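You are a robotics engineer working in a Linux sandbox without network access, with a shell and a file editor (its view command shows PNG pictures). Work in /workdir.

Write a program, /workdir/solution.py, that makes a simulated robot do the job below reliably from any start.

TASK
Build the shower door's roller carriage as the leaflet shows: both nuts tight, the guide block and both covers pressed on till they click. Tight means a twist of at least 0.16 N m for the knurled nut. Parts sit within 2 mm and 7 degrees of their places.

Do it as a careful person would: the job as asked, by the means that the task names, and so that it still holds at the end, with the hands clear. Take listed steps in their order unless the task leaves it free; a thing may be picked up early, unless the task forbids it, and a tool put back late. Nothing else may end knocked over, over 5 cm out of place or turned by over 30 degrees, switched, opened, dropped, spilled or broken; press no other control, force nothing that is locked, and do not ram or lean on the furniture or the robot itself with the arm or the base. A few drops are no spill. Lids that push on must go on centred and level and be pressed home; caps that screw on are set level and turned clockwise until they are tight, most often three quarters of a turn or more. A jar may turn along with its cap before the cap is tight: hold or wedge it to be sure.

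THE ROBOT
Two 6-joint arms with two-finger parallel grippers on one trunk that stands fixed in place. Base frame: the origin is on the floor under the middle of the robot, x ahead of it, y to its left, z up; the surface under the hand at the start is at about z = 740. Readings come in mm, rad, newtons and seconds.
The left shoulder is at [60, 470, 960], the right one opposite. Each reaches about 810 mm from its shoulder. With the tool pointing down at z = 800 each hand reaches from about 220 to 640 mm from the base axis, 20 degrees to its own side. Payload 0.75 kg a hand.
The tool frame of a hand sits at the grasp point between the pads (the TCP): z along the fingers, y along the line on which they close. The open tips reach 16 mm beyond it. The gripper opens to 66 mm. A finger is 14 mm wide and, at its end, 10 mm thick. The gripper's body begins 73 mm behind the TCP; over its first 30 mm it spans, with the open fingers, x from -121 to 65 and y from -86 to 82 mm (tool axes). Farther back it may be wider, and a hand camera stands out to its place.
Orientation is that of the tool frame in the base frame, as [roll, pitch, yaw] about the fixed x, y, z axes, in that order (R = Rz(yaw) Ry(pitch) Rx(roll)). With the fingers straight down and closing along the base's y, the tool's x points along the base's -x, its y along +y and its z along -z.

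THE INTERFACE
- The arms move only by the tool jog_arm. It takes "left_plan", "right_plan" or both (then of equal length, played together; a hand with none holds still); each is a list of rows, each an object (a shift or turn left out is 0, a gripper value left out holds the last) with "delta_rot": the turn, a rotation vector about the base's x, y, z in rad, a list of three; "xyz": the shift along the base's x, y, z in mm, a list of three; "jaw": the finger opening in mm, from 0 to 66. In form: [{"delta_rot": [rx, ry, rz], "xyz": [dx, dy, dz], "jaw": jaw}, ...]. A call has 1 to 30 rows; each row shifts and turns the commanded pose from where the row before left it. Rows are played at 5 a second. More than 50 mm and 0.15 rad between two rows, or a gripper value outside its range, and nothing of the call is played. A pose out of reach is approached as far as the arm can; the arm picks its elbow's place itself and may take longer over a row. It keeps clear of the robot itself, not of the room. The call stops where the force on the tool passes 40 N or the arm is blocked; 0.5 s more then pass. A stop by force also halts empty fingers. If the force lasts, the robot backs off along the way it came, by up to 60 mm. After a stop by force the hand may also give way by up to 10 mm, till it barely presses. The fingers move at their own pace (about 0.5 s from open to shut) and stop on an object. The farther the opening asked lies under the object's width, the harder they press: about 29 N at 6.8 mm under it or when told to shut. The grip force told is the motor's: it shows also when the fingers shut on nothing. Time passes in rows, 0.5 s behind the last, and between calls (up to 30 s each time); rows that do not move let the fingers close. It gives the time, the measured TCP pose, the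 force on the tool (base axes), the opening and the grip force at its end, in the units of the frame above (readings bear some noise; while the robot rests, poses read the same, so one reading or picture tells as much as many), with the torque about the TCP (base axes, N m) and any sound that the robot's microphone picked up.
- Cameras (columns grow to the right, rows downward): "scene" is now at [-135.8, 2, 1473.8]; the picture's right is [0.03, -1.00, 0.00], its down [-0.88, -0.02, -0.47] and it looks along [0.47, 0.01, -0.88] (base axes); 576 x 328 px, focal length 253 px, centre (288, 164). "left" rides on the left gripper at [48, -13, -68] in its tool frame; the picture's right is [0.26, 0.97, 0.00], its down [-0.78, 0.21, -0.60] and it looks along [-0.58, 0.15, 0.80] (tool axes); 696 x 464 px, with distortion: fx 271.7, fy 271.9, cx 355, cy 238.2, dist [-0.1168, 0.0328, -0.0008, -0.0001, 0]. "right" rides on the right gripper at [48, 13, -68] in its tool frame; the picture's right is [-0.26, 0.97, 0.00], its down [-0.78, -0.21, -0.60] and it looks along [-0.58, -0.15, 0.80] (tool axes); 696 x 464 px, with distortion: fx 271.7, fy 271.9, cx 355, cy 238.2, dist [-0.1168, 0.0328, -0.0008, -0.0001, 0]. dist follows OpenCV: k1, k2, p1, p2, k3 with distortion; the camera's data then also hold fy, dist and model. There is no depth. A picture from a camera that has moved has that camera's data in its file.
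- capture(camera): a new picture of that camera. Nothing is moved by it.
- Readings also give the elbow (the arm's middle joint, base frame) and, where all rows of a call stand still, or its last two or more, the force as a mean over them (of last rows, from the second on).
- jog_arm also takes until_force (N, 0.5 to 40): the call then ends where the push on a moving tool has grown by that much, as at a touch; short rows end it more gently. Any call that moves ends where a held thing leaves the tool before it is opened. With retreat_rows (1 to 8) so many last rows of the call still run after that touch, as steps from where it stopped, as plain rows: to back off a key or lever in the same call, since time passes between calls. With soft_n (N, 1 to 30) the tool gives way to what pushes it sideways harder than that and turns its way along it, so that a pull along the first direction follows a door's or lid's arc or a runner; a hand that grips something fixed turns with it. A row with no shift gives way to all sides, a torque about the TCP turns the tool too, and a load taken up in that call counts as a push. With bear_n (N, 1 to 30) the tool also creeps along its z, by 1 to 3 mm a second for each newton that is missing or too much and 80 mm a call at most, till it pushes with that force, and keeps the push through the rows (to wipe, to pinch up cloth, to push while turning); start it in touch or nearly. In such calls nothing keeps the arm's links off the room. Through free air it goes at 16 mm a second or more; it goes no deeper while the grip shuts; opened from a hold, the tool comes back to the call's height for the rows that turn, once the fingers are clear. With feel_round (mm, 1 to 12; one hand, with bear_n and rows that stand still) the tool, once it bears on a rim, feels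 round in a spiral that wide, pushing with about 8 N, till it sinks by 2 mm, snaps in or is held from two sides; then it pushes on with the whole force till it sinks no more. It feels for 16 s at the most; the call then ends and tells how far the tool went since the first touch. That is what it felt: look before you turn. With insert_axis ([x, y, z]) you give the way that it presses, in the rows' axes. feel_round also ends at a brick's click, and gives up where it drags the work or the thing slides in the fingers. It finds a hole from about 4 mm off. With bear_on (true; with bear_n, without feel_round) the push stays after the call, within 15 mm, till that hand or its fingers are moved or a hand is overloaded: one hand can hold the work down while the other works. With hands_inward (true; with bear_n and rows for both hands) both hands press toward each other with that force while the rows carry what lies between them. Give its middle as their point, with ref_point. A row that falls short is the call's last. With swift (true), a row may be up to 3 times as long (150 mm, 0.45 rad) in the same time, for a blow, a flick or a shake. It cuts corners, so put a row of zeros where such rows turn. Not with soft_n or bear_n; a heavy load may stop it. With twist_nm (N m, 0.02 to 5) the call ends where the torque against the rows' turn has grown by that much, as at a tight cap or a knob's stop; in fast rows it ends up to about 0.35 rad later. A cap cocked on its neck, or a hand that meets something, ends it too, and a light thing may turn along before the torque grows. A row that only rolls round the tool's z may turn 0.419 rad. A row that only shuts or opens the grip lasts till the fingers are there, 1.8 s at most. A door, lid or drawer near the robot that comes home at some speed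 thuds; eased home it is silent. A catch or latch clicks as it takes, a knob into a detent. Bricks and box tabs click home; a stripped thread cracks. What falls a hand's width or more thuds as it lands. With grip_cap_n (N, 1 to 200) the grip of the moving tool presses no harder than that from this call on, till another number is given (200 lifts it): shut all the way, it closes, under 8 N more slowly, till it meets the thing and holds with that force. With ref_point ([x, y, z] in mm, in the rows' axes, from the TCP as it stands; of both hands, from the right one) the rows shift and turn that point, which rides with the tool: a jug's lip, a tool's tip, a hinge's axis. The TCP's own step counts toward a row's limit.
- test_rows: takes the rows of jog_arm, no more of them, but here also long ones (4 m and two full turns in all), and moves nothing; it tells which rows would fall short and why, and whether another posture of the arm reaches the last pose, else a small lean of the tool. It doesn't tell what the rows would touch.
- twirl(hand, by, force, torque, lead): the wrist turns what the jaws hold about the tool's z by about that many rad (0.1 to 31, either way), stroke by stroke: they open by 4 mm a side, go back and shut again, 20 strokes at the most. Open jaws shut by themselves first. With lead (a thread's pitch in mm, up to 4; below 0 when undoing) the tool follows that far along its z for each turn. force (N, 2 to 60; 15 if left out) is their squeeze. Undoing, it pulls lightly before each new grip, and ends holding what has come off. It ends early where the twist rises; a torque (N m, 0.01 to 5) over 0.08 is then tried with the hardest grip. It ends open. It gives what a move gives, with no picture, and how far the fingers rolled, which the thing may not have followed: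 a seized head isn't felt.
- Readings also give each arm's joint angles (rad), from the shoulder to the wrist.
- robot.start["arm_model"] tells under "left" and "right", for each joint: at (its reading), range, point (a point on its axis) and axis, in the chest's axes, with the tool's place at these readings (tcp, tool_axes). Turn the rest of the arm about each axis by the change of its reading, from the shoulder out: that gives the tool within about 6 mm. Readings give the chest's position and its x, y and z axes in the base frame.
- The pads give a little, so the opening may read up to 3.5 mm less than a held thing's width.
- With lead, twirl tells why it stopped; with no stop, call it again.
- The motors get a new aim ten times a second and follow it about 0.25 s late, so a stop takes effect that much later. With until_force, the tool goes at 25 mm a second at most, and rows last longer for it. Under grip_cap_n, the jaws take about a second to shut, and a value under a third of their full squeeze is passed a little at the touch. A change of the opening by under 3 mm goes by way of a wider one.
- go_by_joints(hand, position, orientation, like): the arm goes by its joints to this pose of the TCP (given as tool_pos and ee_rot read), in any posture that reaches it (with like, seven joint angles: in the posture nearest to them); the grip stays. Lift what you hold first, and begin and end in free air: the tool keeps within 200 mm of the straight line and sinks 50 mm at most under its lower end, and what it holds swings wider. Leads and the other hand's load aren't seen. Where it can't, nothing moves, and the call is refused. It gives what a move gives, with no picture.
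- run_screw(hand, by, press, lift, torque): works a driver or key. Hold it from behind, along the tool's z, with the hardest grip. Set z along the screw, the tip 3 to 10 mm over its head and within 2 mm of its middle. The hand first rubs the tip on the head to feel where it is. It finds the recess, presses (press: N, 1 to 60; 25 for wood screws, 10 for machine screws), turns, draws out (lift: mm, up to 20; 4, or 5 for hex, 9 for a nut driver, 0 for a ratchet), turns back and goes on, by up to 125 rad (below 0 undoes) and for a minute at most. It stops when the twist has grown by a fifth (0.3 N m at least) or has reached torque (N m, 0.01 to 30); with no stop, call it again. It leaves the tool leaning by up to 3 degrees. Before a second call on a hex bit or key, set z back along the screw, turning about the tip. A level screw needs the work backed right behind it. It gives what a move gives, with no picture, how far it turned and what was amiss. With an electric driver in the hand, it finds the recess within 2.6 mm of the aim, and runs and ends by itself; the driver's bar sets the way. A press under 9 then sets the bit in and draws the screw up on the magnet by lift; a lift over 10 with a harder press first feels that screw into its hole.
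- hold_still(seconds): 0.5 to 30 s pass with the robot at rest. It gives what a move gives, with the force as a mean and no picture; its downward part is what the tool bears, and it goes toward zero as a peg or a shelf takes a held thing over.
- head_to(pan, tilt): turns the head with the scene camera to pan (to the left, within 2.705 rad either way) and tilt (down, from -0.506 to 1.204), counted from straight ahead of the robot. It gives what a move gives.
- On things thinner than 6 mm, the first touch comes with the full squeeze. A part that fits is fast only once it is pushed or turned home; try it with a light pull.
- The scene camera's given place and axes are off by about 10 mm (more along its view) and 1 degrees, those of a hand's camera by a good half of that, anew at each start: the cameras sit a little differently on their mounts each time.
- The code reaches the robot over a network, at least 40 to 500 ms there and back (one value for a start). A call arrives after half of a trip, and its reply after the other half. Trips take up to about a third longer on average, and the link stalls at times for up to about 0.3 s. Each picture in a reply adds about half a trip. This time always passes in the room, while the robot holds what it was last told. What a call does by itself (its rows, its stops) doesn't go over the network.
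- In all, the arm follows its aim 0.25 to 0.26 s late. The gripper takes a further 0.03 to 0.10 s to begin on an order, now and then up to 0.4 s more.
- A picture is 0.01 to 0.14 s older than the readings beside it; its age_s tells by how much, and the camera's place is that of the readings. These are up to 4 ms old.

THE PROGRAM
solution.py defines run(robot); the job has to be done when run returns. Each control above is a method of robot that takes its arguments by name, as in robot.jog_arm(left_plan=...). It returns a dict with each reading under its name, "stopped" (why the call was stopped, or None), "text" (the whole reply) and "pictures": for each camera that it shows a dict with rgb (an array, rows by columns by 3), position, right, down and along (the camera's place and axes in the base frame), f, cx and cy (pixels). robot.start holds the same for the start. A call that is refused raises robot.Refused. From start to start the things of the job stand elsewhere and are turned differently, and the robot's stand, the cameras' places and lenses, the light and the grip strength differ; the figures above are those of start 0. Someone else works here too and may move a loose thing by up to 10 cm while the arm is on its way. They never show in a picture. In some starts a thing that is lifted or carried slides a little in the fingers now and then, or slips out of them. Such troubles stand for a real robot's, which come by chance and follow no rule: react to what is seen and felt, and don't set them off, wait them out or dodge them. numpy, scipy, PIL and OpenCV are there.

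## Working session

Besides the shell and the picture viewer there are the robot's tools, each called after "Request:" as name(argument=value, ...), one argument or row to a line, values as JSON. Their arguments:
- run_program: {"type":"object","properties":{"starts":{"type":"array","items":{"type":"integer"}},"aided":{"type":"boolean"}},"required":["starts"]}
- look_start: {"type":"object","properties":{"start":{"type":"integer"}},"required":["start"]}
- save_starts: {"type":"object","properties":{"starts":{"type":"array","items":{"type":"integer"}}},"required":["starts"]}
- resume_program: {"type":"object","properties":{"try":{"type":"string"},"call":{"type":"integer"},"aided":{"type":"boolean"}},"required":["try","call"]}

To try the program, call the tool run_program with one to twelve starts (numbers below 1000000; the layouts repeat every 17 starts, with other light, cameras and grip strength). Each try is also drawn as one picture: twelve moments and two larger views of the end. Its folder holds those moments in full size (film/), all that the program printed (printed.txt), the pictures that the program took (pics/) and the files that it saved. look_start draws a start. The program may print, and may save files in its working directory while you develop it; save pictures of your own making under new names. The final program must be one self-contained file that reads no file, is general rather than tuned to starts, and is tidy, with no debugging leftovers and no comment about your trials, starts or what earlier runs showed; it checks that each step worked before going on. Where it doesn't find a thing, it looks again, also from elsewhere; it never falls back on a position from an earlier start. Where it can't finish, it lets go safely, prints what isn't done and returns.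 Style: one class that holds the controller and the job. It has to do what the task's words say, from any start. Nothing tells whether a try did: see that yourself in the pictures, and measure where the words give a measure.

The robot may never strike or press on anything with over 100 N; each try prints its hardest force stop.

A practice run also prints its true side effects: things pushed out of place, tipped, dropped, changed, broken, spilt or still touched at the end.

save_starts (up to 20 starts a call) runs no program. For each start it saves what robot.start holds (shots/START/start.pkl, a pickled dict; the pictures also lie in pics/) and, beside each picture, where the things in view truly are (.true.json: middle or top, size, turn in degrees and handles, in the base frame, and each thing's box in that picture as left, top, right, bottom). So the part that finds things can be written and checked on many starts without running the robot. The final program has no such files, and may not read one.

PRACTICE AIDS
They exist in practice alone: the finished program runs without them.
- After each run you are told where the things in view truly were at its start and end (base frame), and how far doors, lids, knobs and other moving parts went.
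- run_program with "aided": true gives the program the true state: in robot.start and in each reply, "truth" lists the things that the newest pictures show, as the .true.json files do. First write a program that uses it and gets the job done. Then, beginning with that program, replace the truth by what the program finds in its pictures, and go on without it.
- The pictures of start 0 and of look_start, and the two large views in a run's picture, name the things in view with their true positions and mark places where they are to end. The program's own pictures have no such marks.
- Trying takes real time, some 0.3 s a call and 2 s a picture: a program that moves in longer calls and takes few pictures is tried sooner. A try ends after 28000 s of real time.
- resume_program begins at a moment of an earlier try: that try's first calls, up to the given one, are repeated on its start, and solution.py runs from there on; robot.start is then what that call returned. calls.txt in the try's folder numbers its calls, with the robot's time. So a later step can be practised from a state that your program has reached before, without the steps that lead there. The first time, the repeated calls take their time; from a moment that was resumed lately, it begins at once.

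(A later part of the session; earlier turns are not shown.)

Request:
run_program(
  starts=[0,1,3,5,8,10],
  aided=true,
)

```text
start 0: the program ran to its end; ended at 1024 s after 542 calls; force stops 0; side effects: none; picture: runs/021_start0/film.png
truly, at the start (base frame, mm): carriage plate middle [364.0, -115.0, 768.0], turned 159.0 degrees; spacer ring middle [535.0, -78.0, 745.0], turned 0.0 degrees; ball bearing middle [339.0, 60.0, 747.0], turned 34.0 degrees; grooved wheel middle [456.0, 8.0, 749.0], turned 159.0 degrees; spacer ring middle [489.0, -223.0, 745.0], turned 118.0 degrees; ball bearing middle [504.0, -126.0, 747.0], turned -66.0 degrees; grooved wheel middle [379.0, -244.0, 749.0], turned 125.0 degrees; knurled nut middle [473.0, 81.0, 747.0], turned -146.0 degrees; axle cover middle [463.0, 230.0, 750.0], turned -49.0 degrees; knurled nut middle [449.0, -333.0, 747.0], turned -120.0 degrees; axle cover middle [476.0, 139.0, 750.0], turned 166.0 degrees; guide block middle [359.0, -394.0, 753.0], turned -46.0 degrees
truly, at the end (base frame, mm): carriage plate middle [326.0, -156.0, 768.0], turned 142.0 degrees; grooved wheel middle [367.0, -189.0, 768.0], turned 105.0 degrees; grooved wheel middle [284.0, -126.0, 768.0], turned 104.0 degrees; axle cover middle [366.0, -189.0, 789.0], turned -91.0 degrees; axle cover middle [284.0, -125.0, 789.0], turned 115.0 degrees; guide block middle [336.0, -144.0, 763.0], turned -39.0 degrees
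m0.85 [ 1.75 -0.6  23.54] [-2.08 -0.6   0.14 -0.29  0.73 -0.01] w 34.2
[490] plate ['m0.71 s0.98', 'm0.71 s0.98'] [-0.63 -1.33 -0.17 -0.31 -0.43 -0.12]
[492] held cover m0.82 [ 1.8  -0.54 23.65] [ 0.05  0.06  0.11 -0.12  0.2   0.  ] w 34.2
[494]   peck off [-0.41 -0.34 -5.53] Fz 3.8 true [-1.02 -1.01] foot 42 tilt 0 plate [326.0, -156.0] 142.0
[494] enter cover True 2
[495] heard: snap
[495]   press 4.0 at [ 0.13  0.37 39.08] Fz 20.0 w 34.1 true [-1.02 -1.01] foot 39 tilt 0 plate [326.0, -156.0] 142.0
[499] plate ['m0.68 s0.61', 'm0.68 s0.61'] [-0.1  -0.69  0.71 -0.45 -0.08  0.02]
[499] INSPECT cover True -> True true [-1.02 -1.01] foot 39 tilt 0 plate [326.0, -156.0] 142.0
[499] checkpoint ==== cover t=945.0
[499] plan cover left [461.71 222.86] yaw 0.00 lean 0.00 gap 80.0 -> [346.02   0.  ] yaw 0.00 gap 40.0
[502] spot cover True m0.48 s1.00 [0.65 2.41] in tool [-3.23  3.49 53.83]
[504] settle 1 [4.59 0.41 0.42] -> [ 1.84 -0.5   0.78]
[506] spot cover True m0.52 s1.00 [0.27 0.23] in tool [ 5.56 -1.4  26.68]
[507] settle 1 [ 2.3  -0.26  1.45] -> [0.7  0.04 1.4 ]
[508] shut True [ 3.69 -0.   26.61] w 34.1 g 26.7
[511] held cover m0.68 [ 4.5  -0.24 26.79] [ 0.81 -0.24  0.18  0.01  0.65 -0.01] w 34.1
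[516] checkpoint ==== cover t=977.2
[516] plan cover right [348.53   0.49] yaw 0.00 lean 0.00 gap 59.0 -> (-52.0, 0.0) yaw 0.00 gap 11.5
[519] spot cover True m0.65 s1.00 [ 2.73 -1.48] in tool [-5.36 -4.89 50.17]
[522] spot cover True m0.52 s1.00 [-0.15  0.18] in tool [ 2.25  0.23 22.73]
[524] settle 2 [ 0.59 -0.24 -2.22] -> [-0.03 -0.04 -0.7 ]
[525] shut True [ 2.69 -0.   24.35] w 34.2 g 25.5
[528] held cover m0.65 [ 2.44 -0.42 24.52] [-0.25 -0.42  0.17 -0.21  0.76 -0.16] w 34.2
[528] plate ['m0.67 s0.81', 'm0.67 s0.81'] [-0.06  1.04 -0.09  0.29 -0.53  0.18]
[530] held cover m0.67 [ 2.68 -0.29 24.53] [ 0.23  0.13  0.01  0.29 -0.16  0.02] w 34.2
[532]   peck off [ 2.21  0.43 -0.36] Fz 14.0 true [2.02 0.01] foot 46 tilt 4 plate [326.0, -156.0] 142.0
[532]   wiggle off [ 2.21  0.43 -0.36]
[536]   peck off [-0.55 -0.04 -7.19] Fz 3.7 true [-0.98 -0.99] foot 39 tilt 5 plate [326.0, -156.0] 142.0
[536] enter cover True 6
[537] heard: snap
[537]   press 4.0 at [-0.4   0.08 38.11] Fz 17.9 w 34.2 true [-0.98 -0.99] foot 38 tilt 1 plate [326.0, -156.0] 142.0
[541] plate ['m0.67 s0.97', 'm0.66 s0.97'] [-0.12  0.12  0.24  0.1  -0.49 -0.16]
[541] INSPECT cover True -> True true [-0.98 -0.99] foot 39 tilt 0 plate [326.0, -156.0] 142.0
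The carriage is built.
calls 542 cpu 141

start 1: the program ran to its end; ended at 1026 s after 472 calls; force stops 0; side effects: none; picture: runs/021_start1/film.png
truly, at the start (base frame, mm): carriage plate middle [346.0, 72.0, 768.0], turned -92.0 degrees; spacer ring middle [368.0, 197.0, 745.0], turned -56.0 degrees; ball bearing middle [330.0, 288.0, 747.0], turned -4.0 degrees; grooved wheel middle [423.0, 309.0, 749.0], turned 89.0 degrees; spacer ring middle [452.0, -120.0, 745.0], turned -106.0 degrees; ball bearing middle [279.0, -164.0, 747.0], turned -153.0 degrees; grooved wheel middle [449.0, -24.0, 749.0], turned 105.0 degrees; knurled nut middle [341.0, -85.0, 747.0], turned 151.0 degrees; axle cover middle [267.0, 123.0, 750.0], turned 144.0 degrees; knurled nut middle [424.0, 165.0, 747.0], turned -2.0 degrees; axle cover middle [484.0, 162.0, 750.0], turned 137.0 degrees; guide block middle [339.0, -249.0, 753.0], turned -110.0 degrees; leaflet middle [697.0, 54.0, 873.0], turned -96.0 degrees
truly, at the end (base frame, mm): carriage plate middle [320.0, 69.0, 768.0], turned -105.0 degrees; grooved wheel middle [335.0, 119.0, 768.0], turned 77.0 degrees; grooved wheel middle [308.0, 19.0, 768.0], turned -1.0 degrees; axle cover middle [307.0, 18.0, 790.0], turned 127.0 degrees; axle cover middle [335.0, 119.0, 789.0], turned -179.0 degrees; guide block middle [305.0, 73.0, 763.0], turned -15.0 degrees
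7] stroke True foot 35.9 [0.01, 0.18, 0.16, 0.11, 0.26, 0.16, 0.19, 0.16] [-29.42 -20.6   32.67] true [1.46 0.23] foot 35 tilt 0 plate [321.0, 67.0] -105.0
[431] plate [None, 'm0.66 s0.53'] [-2.22 -0.5   0.26  0.18  0.14 -4.95]
[431] INSPECT nut True -> True true [ 1.46 -0.77] foot 36 tilt 0 plate [321.0, 68.0] -105.0
[431] checkpoint ==== cover t=940.7
[431] plan cover left [489.75 156.72] yaw 0.00 lean 0.00 gap 62.0 -> (-52.0, 0.0) yaw 1.05 gap 14.6
[434] spot cover True m0.94 s1.00 [-0.2  -0.47] in tool [-4.5  -0.55 52.44]
[437] spot cover True m0.83 s1.00 [0.08 0.08] in tool [ 5.37 -0.13 25.2 ]
[438] settle 1 [ 1.36 -1.02  0.06] -> [ 0.85 -0.01  1.1 ]
[439] shut True [ 3.52 -0.   26.91] w 33.9 g 30.8
[442] held cover m0.76 [ 3.72 -0.26 26.84] [ 0.2  -0.26 -0.07 -0.06  0.16 -0.  ] w 33.9
[442] plate ['m0.68 s0.38', 'm0.68 s0.38'] [-0.31  1.57  0.12  1.   -0.03 -0.19]
[444] held cover m0.70 [ 3.89 -0.32 26.7 ] [ 0.17 -0.05 -0.14  0.02 -0.36  0.  ] w 33.9
[447]   peck off [-0.05 -0.02 -4.7 ] Fz 5.1 true [ 0.54 -0.23] foot 44 tilt 0 plate [321.0, 68.0] -105.0
[447] enter cover True 3
[448] heard: snap
[448]   press 4.0 at [ 0.3  -0.63 37.47] Fz 9.6 w 33.9 true [ 0.54 -0.23] foot 38 tilt 0 plate [321.0, 68.0] -105.0
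[452] plate ['m0.60 s0.61', 'm0.59 s0.61'] [-0.54 -0.85  0.7   0.06  0.6   0.77]
[452] INSPECT cover True -> True true [ 0.54 -0.23] foot 39 tilt 0 plate [321.0, 68.0] -105.0
[452] checkpoint ==== cover t=985.5
[452] plan cover left [272.01 118.97] yaw 0.52 lean 0.00 gap 15.2 -> (52.0, 0.0) yaw 0.26 gap 18.7
[454] spot cover True m0.90 s1.00 [ 0.87 -0.28] in tool [ 3.25 -0.78 62.01]
[457] spot cover True m0.77 s1.00 [ 0.13 -0.01] in tool [ 2.64 -0.66 25.29]
[458] shut True [ 3.13 -0.   25.37] w 34.2 g 30.2
[461] held cover m0.81 [ 3.33 -0.24 25.36] [ 0.21 -0.24 -0.01 -0.12  0.34  0.  ] w 33.8
[461] plate ['m0.66 s0.70', 'm0.66 s0.70'] [ 0.26  0.23  1.38  0.21  0.16 -0.05]
[463] held cover m0.74 [ 3.54 -0.28 25.23] [ 0.21 -0.04 -0.14 -0.26 -0.3   0.03] w 33.8
[466]   peck off [-0.57  0.45 -5.08] Fz 7.0 true [0.46 0.23] foot 44 tilt 0 plate [321.0, 68.0] -105.0
[466] enter cover True 3
[467] heard: snap
[467]   press 4.0 at [-1.26  1.   37.59] Fz 13.8 w 34.0 true [ 0.46 -0.77] foot 39 tilt 0 plate [320.0, 69.0] -105.0
[468] heard: pop
[471] plate ['m0.73 s0.99', 'm0.73 s0.99'] [-1.12  0.68  0.53  0.55  0.85 -0.76]
[471] INSPECT cover True -> True true [ 0.46 -0.77] foot 40 tilt 0 plate [320.0, 69.0] -105.0
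The carriage is built.
calls 472 cpu 121

start 3: the program ran to its end; ended at 762 s after 368 calls; force stops 0; side effects: none; picture: runs/021_start3/film.png
truly, at the start (base frame, mm): carriage plate middle [289.0, 36.0, 768.0], turned 87.0 degrees; spacer ring middle [326.0, -105.0, 745.0], turned 110.0 degrees; ball bearing middle [398.0, 236.0, 747.0], turned -157.0 degrees; grooved wheel middle [486.0, 34.0, 749.0], turned -107.0 degrees; spacer ring middle [246.0, -219.0, 745.0], turned -92.0 degrees; ball bearing middle [504.0, -216.0, 747.0], turned -32.0 degrees; grooved wheel middle [480.0, -304.0, 749.0], turned 86.0 degrees; knurled nut middle [383.0, -99.0, 747.0], turned 11.0 degrees; axle cover middle [388.0, 162.0, 750.0], turned 167.0 degrees; knurled nut middle [341.0, 249.0, 747.0], turned -79.0 degrees; axle cover middle [400.0, -177.0, 750.0], turned -103.0 degrees; guide block middle [501.0, -65.0, 753.0], turned -43.0 degrees; leaflet middle [675.0, -136.0, 873.0], turned -95.0 degrees
truly, at the end (base frame, mm): carriage plate middle [288.0, 34.0, 768.0], turned 87.0 degrees; ball bearing middle [290.0, 87.0, 767.0], turned -166.0 degrees; grooved wheel middle [447.0, 82.0, 749.0], turned -107.0 degrees; grooved wheel middle [285.0, -18.0, 768.0], turned 113.0 degrees; knurled nut middle [383.0, -99.0, 747.0], turned 11.0 degrees; axle cover middle [388.0, 162.0, 750.0], turned 167.0 degrees; knurled nut middle [341.0, 249.0, 747.0], turned -79.0 degrees; axle cover middle [400.0, -177.0, 750.0], turned -103.0 degrees; guide block middle [304.0, 34.0, 763.0], turned 89.0 degrees
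ool [ 4.43  0.92 60.39]
[300] spot wheel False m0.67 s0.94 [-0.21  0.36] in tool [ 1.01  1.08 18.11]
[303] checkpoint ==== wheel t=644.2
[303] plan wheel left [452.26  82.61] yaw 0.00 lean 0.00 gap 54.8 -> (52.0, 0.0) yaw 0.26 gap 14.8
[305] spot wheel True m0.77 s1.00 [-0.29 -0.04] in tool [ 2.64  0.71 59.78]
[308] spot wheel False m0.76 s0.94 [-0.16  0.05] in tool [ 2.67  0.04 19.92]
[311] checkpoint ==== wheel t=658.6
[311] plan wheel left [451.97  82.58] yaw 0.00 lean 0.00 gap 54.8 -> (52.0, 0.0) yaw 0.26 gap 14.8
[313] spot wheel True m0.86 s1.00 [-0.03  0.05] in tool [ 0.75  1.01 59.29]
[316] spot wheel False m0.69 s0.94 [0.08 0.26] in tool [ 3.69  0.45 19.59]
[319] checkpoint ==== wheel t=672.6
[319] plan wheel left [451.94  82.63] yaw 0.00 lean 0.00 gap 54.8 -> (52.0, 0.0) yaw 0.26 gap 14.8
[321] spot wheel True m0.77 s1.00 [-0.02  0.13] in tool [ 4.76 -0.39 61.15]
[324] spot wheel False m0.71 s0.94 [0.05 0.04] in tool [ 3.22 -0.55 19.58]
[327] checkpoint ==== wheel t=686.6
[327] plan wheel left [451.92  82.75] yaw 0.00 lean 0.00 gap 54.8 -> (52.0, 0.0) yaw 0.26 gap 14.8
[329] spot wheel True m0.82 s1.00 [ 0.08 -0.06] in tool [ 4.72  0.86 61.26]
[332] spot wheel False m0.64 s0.94 [-0.13  0.25] in tool [ 2.89  0.69 20.12]
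[335] checkpoint ==== wheel t=700.9
[335] plan wheel left [451.99  82.7 ] yaw 0.00 lean 0.00 gap 54.8 -> (52.0, 0.0) yaw 0.26 gap 14.8
[337] spot wheel True m0.77 s1.00 [-0.01  0.  ] in tool [ 2.32 -0.59 60.14]
[340] spot wheel False m0.62 s0.94 [-0.11 -0.06] in tool [ 1.08 -0.09 17.67]
[343] checkpoint ==== wheel t=715.0
[343] plan wheel left [451.99  82.7 ] yaw 0.00 lean 0.00 gap 54.8 -> (52.0, 0.0) yaw 0.26 gap 14.8
[345] spot wheel True m0.77 s1.00 [ 0.21 -0.02] in tool [ 1.19  1.26 58.45]
[348] spot wheel False m0.68 s0.95 [-0.15 -0.07] in tool [ 2.13  1.23 19.36]
[351] checkpoint ==== wheel t=728.7
[351] plan wheel left [452.2   82.68] yaw 0.00 lean 0.00 gap 54.8 -> (52.0, 0.0) yaw 0.26 gap 14.8
[353] spot wheel True m0.81 s1.00 [ 0.19 -0.02] in tool [ 2.87  0.96 61.09]
[356] spot wheel False m0.73 s0.95 [-0.29  0.08] in tool [ 1.35  0.65 18.26]
[359] checkpoint ==== wheel t=743.1
[359] plan wheel left [452.39  82.66] yaw 0.00 lean 0.00 gap 54.8 -> (52.0, 0.0) yaw 0.26 gap 14.8
[361] spot wheel True m0.78 s1.00 [-0.19  0.2 ] in tool [ 1.19  0.09 59.78]
[364] spot wheel False m0.73 s0.94 [-0.15 -0.25] in tool [ 1.67  0.14 19.02]
Stopped: a wheel could not be fitted. Not fitted: 1 x wheel, 2 x nut, 2 x cover.
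calls 368 cpu 129

start 5: the program ran to its end; ended at 736 s after 347 calls; force stops 0; side effects: none; picture: runs/021_start5/film.png
truly, at the start (base frame, mm): carriage plate middle [462.0, 74.0, 768.0], turned -86.0 degrees; spacer ring middle [473.0, 356.0, 745.0], turned 9.0 degrees; ball bearing middle [365.0, 189.0, 747.0], turned 88.0 degrees; grooved wheel middle [601.0, 191.0, 749.0], turned -62.0 degrees; spacer ring middle [572.0, 100.0, 745.0], turned -95.0 degrees; ball bearing middle [433.0, -74.0, 747.0], turned -105.0 degrees; grooved wheel middle [540.0, -207.0, 749.0], turned 93.0 degrees; knurled nut middle [502.0, -267.0, 747.0], turned -179.0 degrees; axle cover middle [429.0, 284.0, 750.0], turned -143.0 degrees; knurled nut middle [359.0, 128.0, 747.0], turned -149.0 degrees; axle cover middle [543.0, -59.0, 750.0], turned 2.0 degrees; guide block middle [638.0, -134.0, 753.0], turned -173.0 degrees
truly, at the end (base frame, mm): carriage plate middle [432.0, 97.0, 768.0], turned -88.0 degrees; spacer ring middle [432.0, 149.0, 755.0], turned -5.0 degrees; ball bearing middle [432.0, 149.0, 767.0], turned 160.0 degrees; grooved wheel middle [540.0, 285.0, 768.0], turned 11.0 degrees; ball bearing middle [435.0, 45.0, 767.0], turned 167.0 degrees; grooved wheel middle [540.0, -207.0, 749.0], turned 93.0 degrees; knurled nut middle [502.0, -267.0, 747.0], turned -179.0 degrees; axle cover middle [429.0, 284.0, 750.0], turned -143.0 degrees; knurled nut middle [359.0, 128.0, 747.0], turned -149.0 degrees; axle cover middle [543.0, -59.0, 750.0], turned 2.0 degrees; guide block middle [416.0, 96.0, 763.0], turned -88.0 degrees
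, ('ring', array([ 565.14, -226.99]), 0.11)]
[218] spot bearing True m0.71 s1.00 [0.39 0.08] in tool [ 1.94  1.04 18.  ]
[219] shut True [ 1.81  0.   18.08] w 28.5 g 26.0
[222] held bearing m0.76 [ 1.93  0.01 17.79] [ 0.12  0.01 -0.29 -0.06 -0.59 -0.  ] w 28.5
[222] plate ['m0.68 s0.34', 'm0.70 s0.34'] [ 0.58 -0.25  0.51 -0.57  0.74  0.15]
[224] held bearing m0.75 [ 2.05  0.   17.57] [ 0.12 -0.   -0.22  0.13 -0.22  0.03] w 28.5
[225]   peck off [ -1.4    3.05 -12.52] Fz 1.9 true [0.19 1.97] foot 44 tilt 1 plate [433.0, 96.0] -88.0
[225] enter bearing True 1
[226]   press 2.0 at [-1.7   2.14 30.25] Fz 4.0 w 28.5 true [ 1.19 -0.03] foot 31 tilt 1 plate [432.0, 97.0] -88.0
[227]   press 2.0 at [-1.17  1.82 19.14] Fz 8.1 w 28.5 true [ 1.19 -0.03] foot 20 tilt 1 plate [432.0, 97.0] -88.0
[228]   press 2.0 at [-1.07  1.72 19.04] Fz 10.5 w 28.5 true [ 1.19 -0.03] foot 20 tilt 1 plate [432.0, 97.0] -88.0
[232] plate ['m0.70 s0.52', 'm0.70 s0.52'] [-1.8   1.06  0.38 -0.28  0.22 -1.12]
[232] INSPECT bearing True -> True true [ 1.19 -0.03] foot 20 tilt 0 plate [432.0, 97.0] -88.0
[232] checkpoint ==== wheel t=479.0
[232] plan wheel left [605.92 189.7 ] yaw 0.00 lean 0.24 gap 61.1 -> [519.08 264.  ] yaw 0.00 gap 35.7
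[234] spot wheel True m0.75 s1.00 [0.26 1.31] in tool [ 3.59  3.2  63.04]
[237] spot wheel True m0.45 s0.93 [0.04 0.01] in tool [ 5.15 -0.2  20.18]
[238] shut True [ 5.48 -0.   19.85] w 55.2 g 24.9
[241] held wheel m0.46 [ 5.42 -0.1  19.9 ] [-0.06 -0.1   0.05  0.12  0.64 -0.49] w 55.2
[246] checkpoint ==== wheel t=506.8
[246] plan wheel left [521.16 262.91] yaw 0.00 lean 0.00 gap 36.8 -> (-52.0, 0.0) yaw 1.31 gap 12.9
[248] spot wheel True m0.80 s1.00 [ 0.37 -0.43] in tool [ 1.33 -0.16 57.82]
[251] spot wheel True m0.49 s0.94 [-0.02  0.05] in tool [ 3.75  0.77 18.28]
[252] shut True [ 3.16  0.   17.91] w 55.2 g 24.0
[254] STOPPED stopped in row 9 (left hand): the held thing left the tool; the commanded pose is now the measured one
[258] checkpoint ==== wheel t=526.3
[284] new parts [('cover', array([ 514.94, -214.97]), 0.15)]
[286] new parts [('ring', array([ 533.88, -233.  ]), 0.12)]
[288] new parts [('wheel', array([ 702.71, -242.6 ]), 0.07), ('cover', array([ 710.96, -202.29]), 0.13)]
[303] new parts [('cover', array([567.79, 305.93]), 0.22)]
[305] new parts [('cover', array([536.91, 270.62]), 0.09)]
[316] new parts [('cover', array([ 712.31, -232.08]), 0.09)]
Stopped: a wheel was not found. Not fitted: 2 x wheel, 2 x nut, 2 x cover.
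calls 347 cpu 172

start 8: the program ran to its end; ended at 200 s after 81 calls; force stops 0; side effects: none; picture: runs/021_start8/film.png
truly, at the start (base frame, mm): carriage plate middle [475.0, 91.0, 768.0], turned 177.0 degrees; spacer ring middle [592.0, 189.0, 745.0], turned 155.0 degrees; ball bearing middle [417.0, -68.0, 747.0], turned -8.0 degrees; grooved wheel middle [505.0, 192.0, 749.0], turned 109.0 degrees; spacer ring middle [420.0, -6.0, 745.0], turned 168.0 degrees; ball bearing middle [540.0, -273.0, 747.0], turned 120.0 degrees; grooved wheel middle [443.0, -186.0, 749.0], turned 110.0 degrees; knurled nut middle [481.0, -56.0, 747.0], turned 50.0 degrees; axle cover middle [646.0, 126.0, 750.0], turned 21.0 degrees; knurled nut middle [330.0, 8.0, 747.0], turned -66.0 degrees; axle cover middle [339.0, 199.0, 750.0], turned -95.0 degrees; guide block middle [570.0, -90.0, 753.0], turned -176.0 degrees
truly, at the end (base frame, mm): carriage plate middle [450.0, 113.0, 768.0], turned -178.0 degrees; ball bearing middle [417.0, -68.0, 747.0], turned -8.0 degrees; grooved wheel middle [505.0, 192.0, 749.0], turned 109.0 degrees; spacer ring middle [420.0, -6.0, 745.0], turned 168.0 degrees; ball bearing middle [540.0, -273.0, 747.0], turned 120.0 degrees; grooved wheel middle [443.0, -186.0, 749.0], turned 110.0 degrees; knurled nut middle [481.0, -56.0, 747.0], turned 50.0 degrees; axle cover middle [646.0, 126.0, 750.0], turned 21.0 degrees; knurled nut middle [330.0, 8.0, 747.0], turned -66.0 degrees; axle cover middle [339.0, 199.0, 750.0], turned -95.0 degrees; guide block middle [598.0, -9.0, 753.0], turned 173.0 degrees
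[53] survey t 115.0 plate [479.48  86.04] 176.6 votes 8.88 [('ring', 597, 183, 1.1), ('wheel', 510, 186, 1.0), ('block', 572, -95, 2.0), ('cover', 650, 121, 0.3), ('wheel', 444, -190, 1.6), ('nut', 333, 3, 0.6), ('bearing', 419, -72, 1.1), ('ring', 423, -10, 0.9), ('cover', 342, 196, 0.3), ('cover', 260, 141, 0.3), ('cover', 259, 23, 0.1), ('cover', 259, 109, 0.1), ('ring', 275, -376, 0.2), ('nut', 483, -61, 1.5), ('bearing', 541, -279, 0.8), ('cover', 410, -73, 0.2)]
[53] checkpoint ==== block t=115.0
[55] plate ['m0.83 s0.88', 'm0.84 s0.88'] [-0.9  -0.27  0.58  0.26  0.04  0.04]
[58] plate ['m0.78 s0.76', 'm0.78 s0.76'] [ 0.12 -0.1   0.36  0.13 -0.05 -0.04]
[62] settle 4 [-0.92  1.27 -0.26] -> [ 0.03  1.89 -1.51]
[63] shut True [ 3.49 -0.   17.11] w 58.0 g 23.0
[73] drag want [-24.22  20.37   0.     0.     0.     0.08] got [-25.17  21.75   0.     0.     0.     0.08]
[75] plate ['m0.75 s0.98', 'm0.76 s0.98'] [ 0.94  0.48 -0.77  0.66 -0.27  0.23]
[75] plan block right [572.95 -95.57] yaw -0.53 lean 0.36 gap 38.9 -> [391.28  36.  ] yaw 0.00 gap 14.8
[78] spot block False m0.10 s1.00 [-2.76 -8.01] in tool [-0.96  3.91 64.16]
[78] checkpoint ==== block t=190.4
[80] new parts [('block', array([602.97, -12.48]), 0.5)]
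Stopped: no hand can bring a block to its place. Not fitted: 1 x block, 2 x ring, 2 x bearing, 2 x wheel, 2 x nut, 2 x cover.
calls 81 cpu 73

start 10: the program ran to its end; ended at 1185 s after 515 calls; force stops 1, the hardest at 40 N; side effects: none; picture: runs/021_start10/film.png
truly, at the start (base frame, mm): carriage plate middle [256.0, 27.0, 768.0], turned -93.0 degrees; ball bearing middle [375.0, 271.0, 747.0], turned 97.0 degrees; grooved wheel middle [467.0, 292.0, 749.0], turned 96.0 degrees; spacer ring middle [380.0, -74.0, 745.0], turned 86.0 degrees; ball bearing middle [404.0, -128.0, 747.0], turned -154.0 degrees; grooved wheel middle [379.0, 130.0, 749.0], turned 27.0 degrees; knurled nut middle [467.0, -76.0, 747.0], turned 38.0 degrees; axle cover middle [449.0, -11.0, 750.0], turned 7.0 degrees; knurled nut middle [390.0, 17.0, 747.0], turned -147.0 degrees; axle cover middle [463.0, -212.0, 750.0], turned 82.0 degrees; guide block middle [277.0, -128.0, 753.0], turned -62.0 degrees; leaflet middle [669.0, -22.0, 873.0], turned -79.0 degrees
truly, at the end (base frame, mm): carriage plate middle [312.0, 41.0, 768.0], turned -154.0 degrees; grooved wheel middle [265.0, 18.0, 768.0], turned 9.0 degrees; ball bearing middle [359.0, 63.0, 767.0], turned -49.0 degrees; grooved wheel middle [359.0, 64.0, 768.0], turned -129.0 degrees; knurled nut middle [363.0, 23.0, 752.0], turned -21.0 degrees; axle cover middle [449.0, -11.0, 750.0], turned 7.0 degrees; knurled nut middle [265.0, 18.0, 782.0], turned 71.0 degrees; axle cover middle [463.0, -212.0, 750.0], turned 82.0 degrees; guide block middle [305.0, 56.0, 763.0], turned -154.0 degrees
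9] [-0.22 -0.03 -0.03  0.07 -0.08  0.01] w 26.3
[393] plate [None, None] None
[395] held nut m0.40 [ 2.05  0.39 19.69] [ 0.17 -0.09 -0.02  0.04 -0.06  0.01] w 26.3
[395] plate [None, None] None
[397] held nut m0.38 [ 2.05  0.39 19.69] [-0.12  0.14 -0.06 -0.01 -0.15  0.  ] w 26.3
[397] plate [None, None] None
[399] held nut m0.44 [ 2.13  0.56 19.66] [ 0.08  0.16 -0.03 -0.03 -0.12 -0.  ] w 26.3
[399] plate ['m0.42 s0.54', None] [ 3.2  -0.26  0.54  0.44  0.04 -3.59]
[401] held nut m0.38 [ 2.13  0.56 19.66] [ 0.2  -0.   -0.02 -0.07 -0.03 -0.01] w 26.3
[406] checkpoint ==== nut t=871.8
[406] plan nut left [369.11  20.  ] yaw 0.00 lean 0.00 gap 16.5 -> (-52.0, 0.0) yaw 1.05 gap 14.2
[408] spot nut False m0.28 s1.00 [ 0.6 -1.7] in tool [-0.06  0.86 49.05]
[408] checkpoint ==== nut t=874.6
[416] plan nut left [368.38  19.7 ] yaw 0.00 lean 0.00 gap 15.8 -> (-52.0, 0.0) yaw 1.05 gap 14.2
[418] spot nut False m0.38 s1.00 [ 1.06 -1.28] in tool [ 4.4  -0.91 52.72]
[418] checkpoint ==== nut t=906.5
[426] plan nut left [368.15  19.34] yaw 0.00 lean 0.00 gap 15.7 -> (-52.0, 0.0) yaw 1.05 gap 14.2
[428] spot nut False m0.34 s1.00 [ 0.35 -0.85] in tool [ 3.07 -1.66 53.59]
[428] checkpoint ==== nut t=937.9
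[436] plan nut left [368.64  18.86] yaw 0.00 lean 0.00 gap 16.3 -> (-52.0, 0.0) yaw 1.05 gap 14.2
[438] spot nut False m0.34 s1.00 [-0.51  0.32] in tool [ 5.5  -0.86 54.09]
[438] checkpoint ==== nut t=970.0
[442] plan nut left [369.42  18.29] yaw 0.00 lean 0.00 gap 17.2 -> (-52.0, 0.0) yaw 1.05 gap 14.2
[444] spot nut False m0.31 s1.00 [0.21 0.49] in tool [ 3.88 -0.17 55.52]
[444] checkpoint ==== nut t=983.6
[467] plan nut left [366.99  21.84] yaw 0.00 lean 0.00 gap 14.7 -> (-52.0, 0.0) yaw 1.05 gap 14.2
[469] spot nut False m0.36 s1.00 [ 2.29 -3.9 ] in tool [ 2.43  1.44 54.57]
[469] checkpoint ==== nut t=1051.6
[477] plan nut left [368.03  19.72] yaw 0.00 lean 0.00 gap 15.5 -> (-52.0, 0.0) yaw 1.05 gap 14.2
[479] spot nut False m0.40 s1.00 [ 1.61 -1.2 ] in tool [ 3.09 -1.31 54.47]
[479] checkpoint ==== nut t=1082.9
[502] plan nut left [367.   21.7] yaw 0.00 lean 0.00 gap 14.8 -> (-52.0, 0.0) yaw 1.05 gap 14.2
[504] spot nut False m0.33 s1.00 [ 2.26 -3.98] in tool [ 0.12 -0.09 50.88]
[504] checkpoint ==== nut t=1149.1
[512] plan nut left [368.95  18.43] yaw 0.00 lean 0.00 gap 16.7 -> (-52.0, 0.0) yaw 1.05 gap 14.2
[514] spot nut False m0.36 s1.00 [-0.59  0.37] in tool [ 4.87  0.44 54.94]
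Stopped: a nut could not be fitted. Not fitted: 1 x nut, 2 x cover.
calls 515 cpu 218
```

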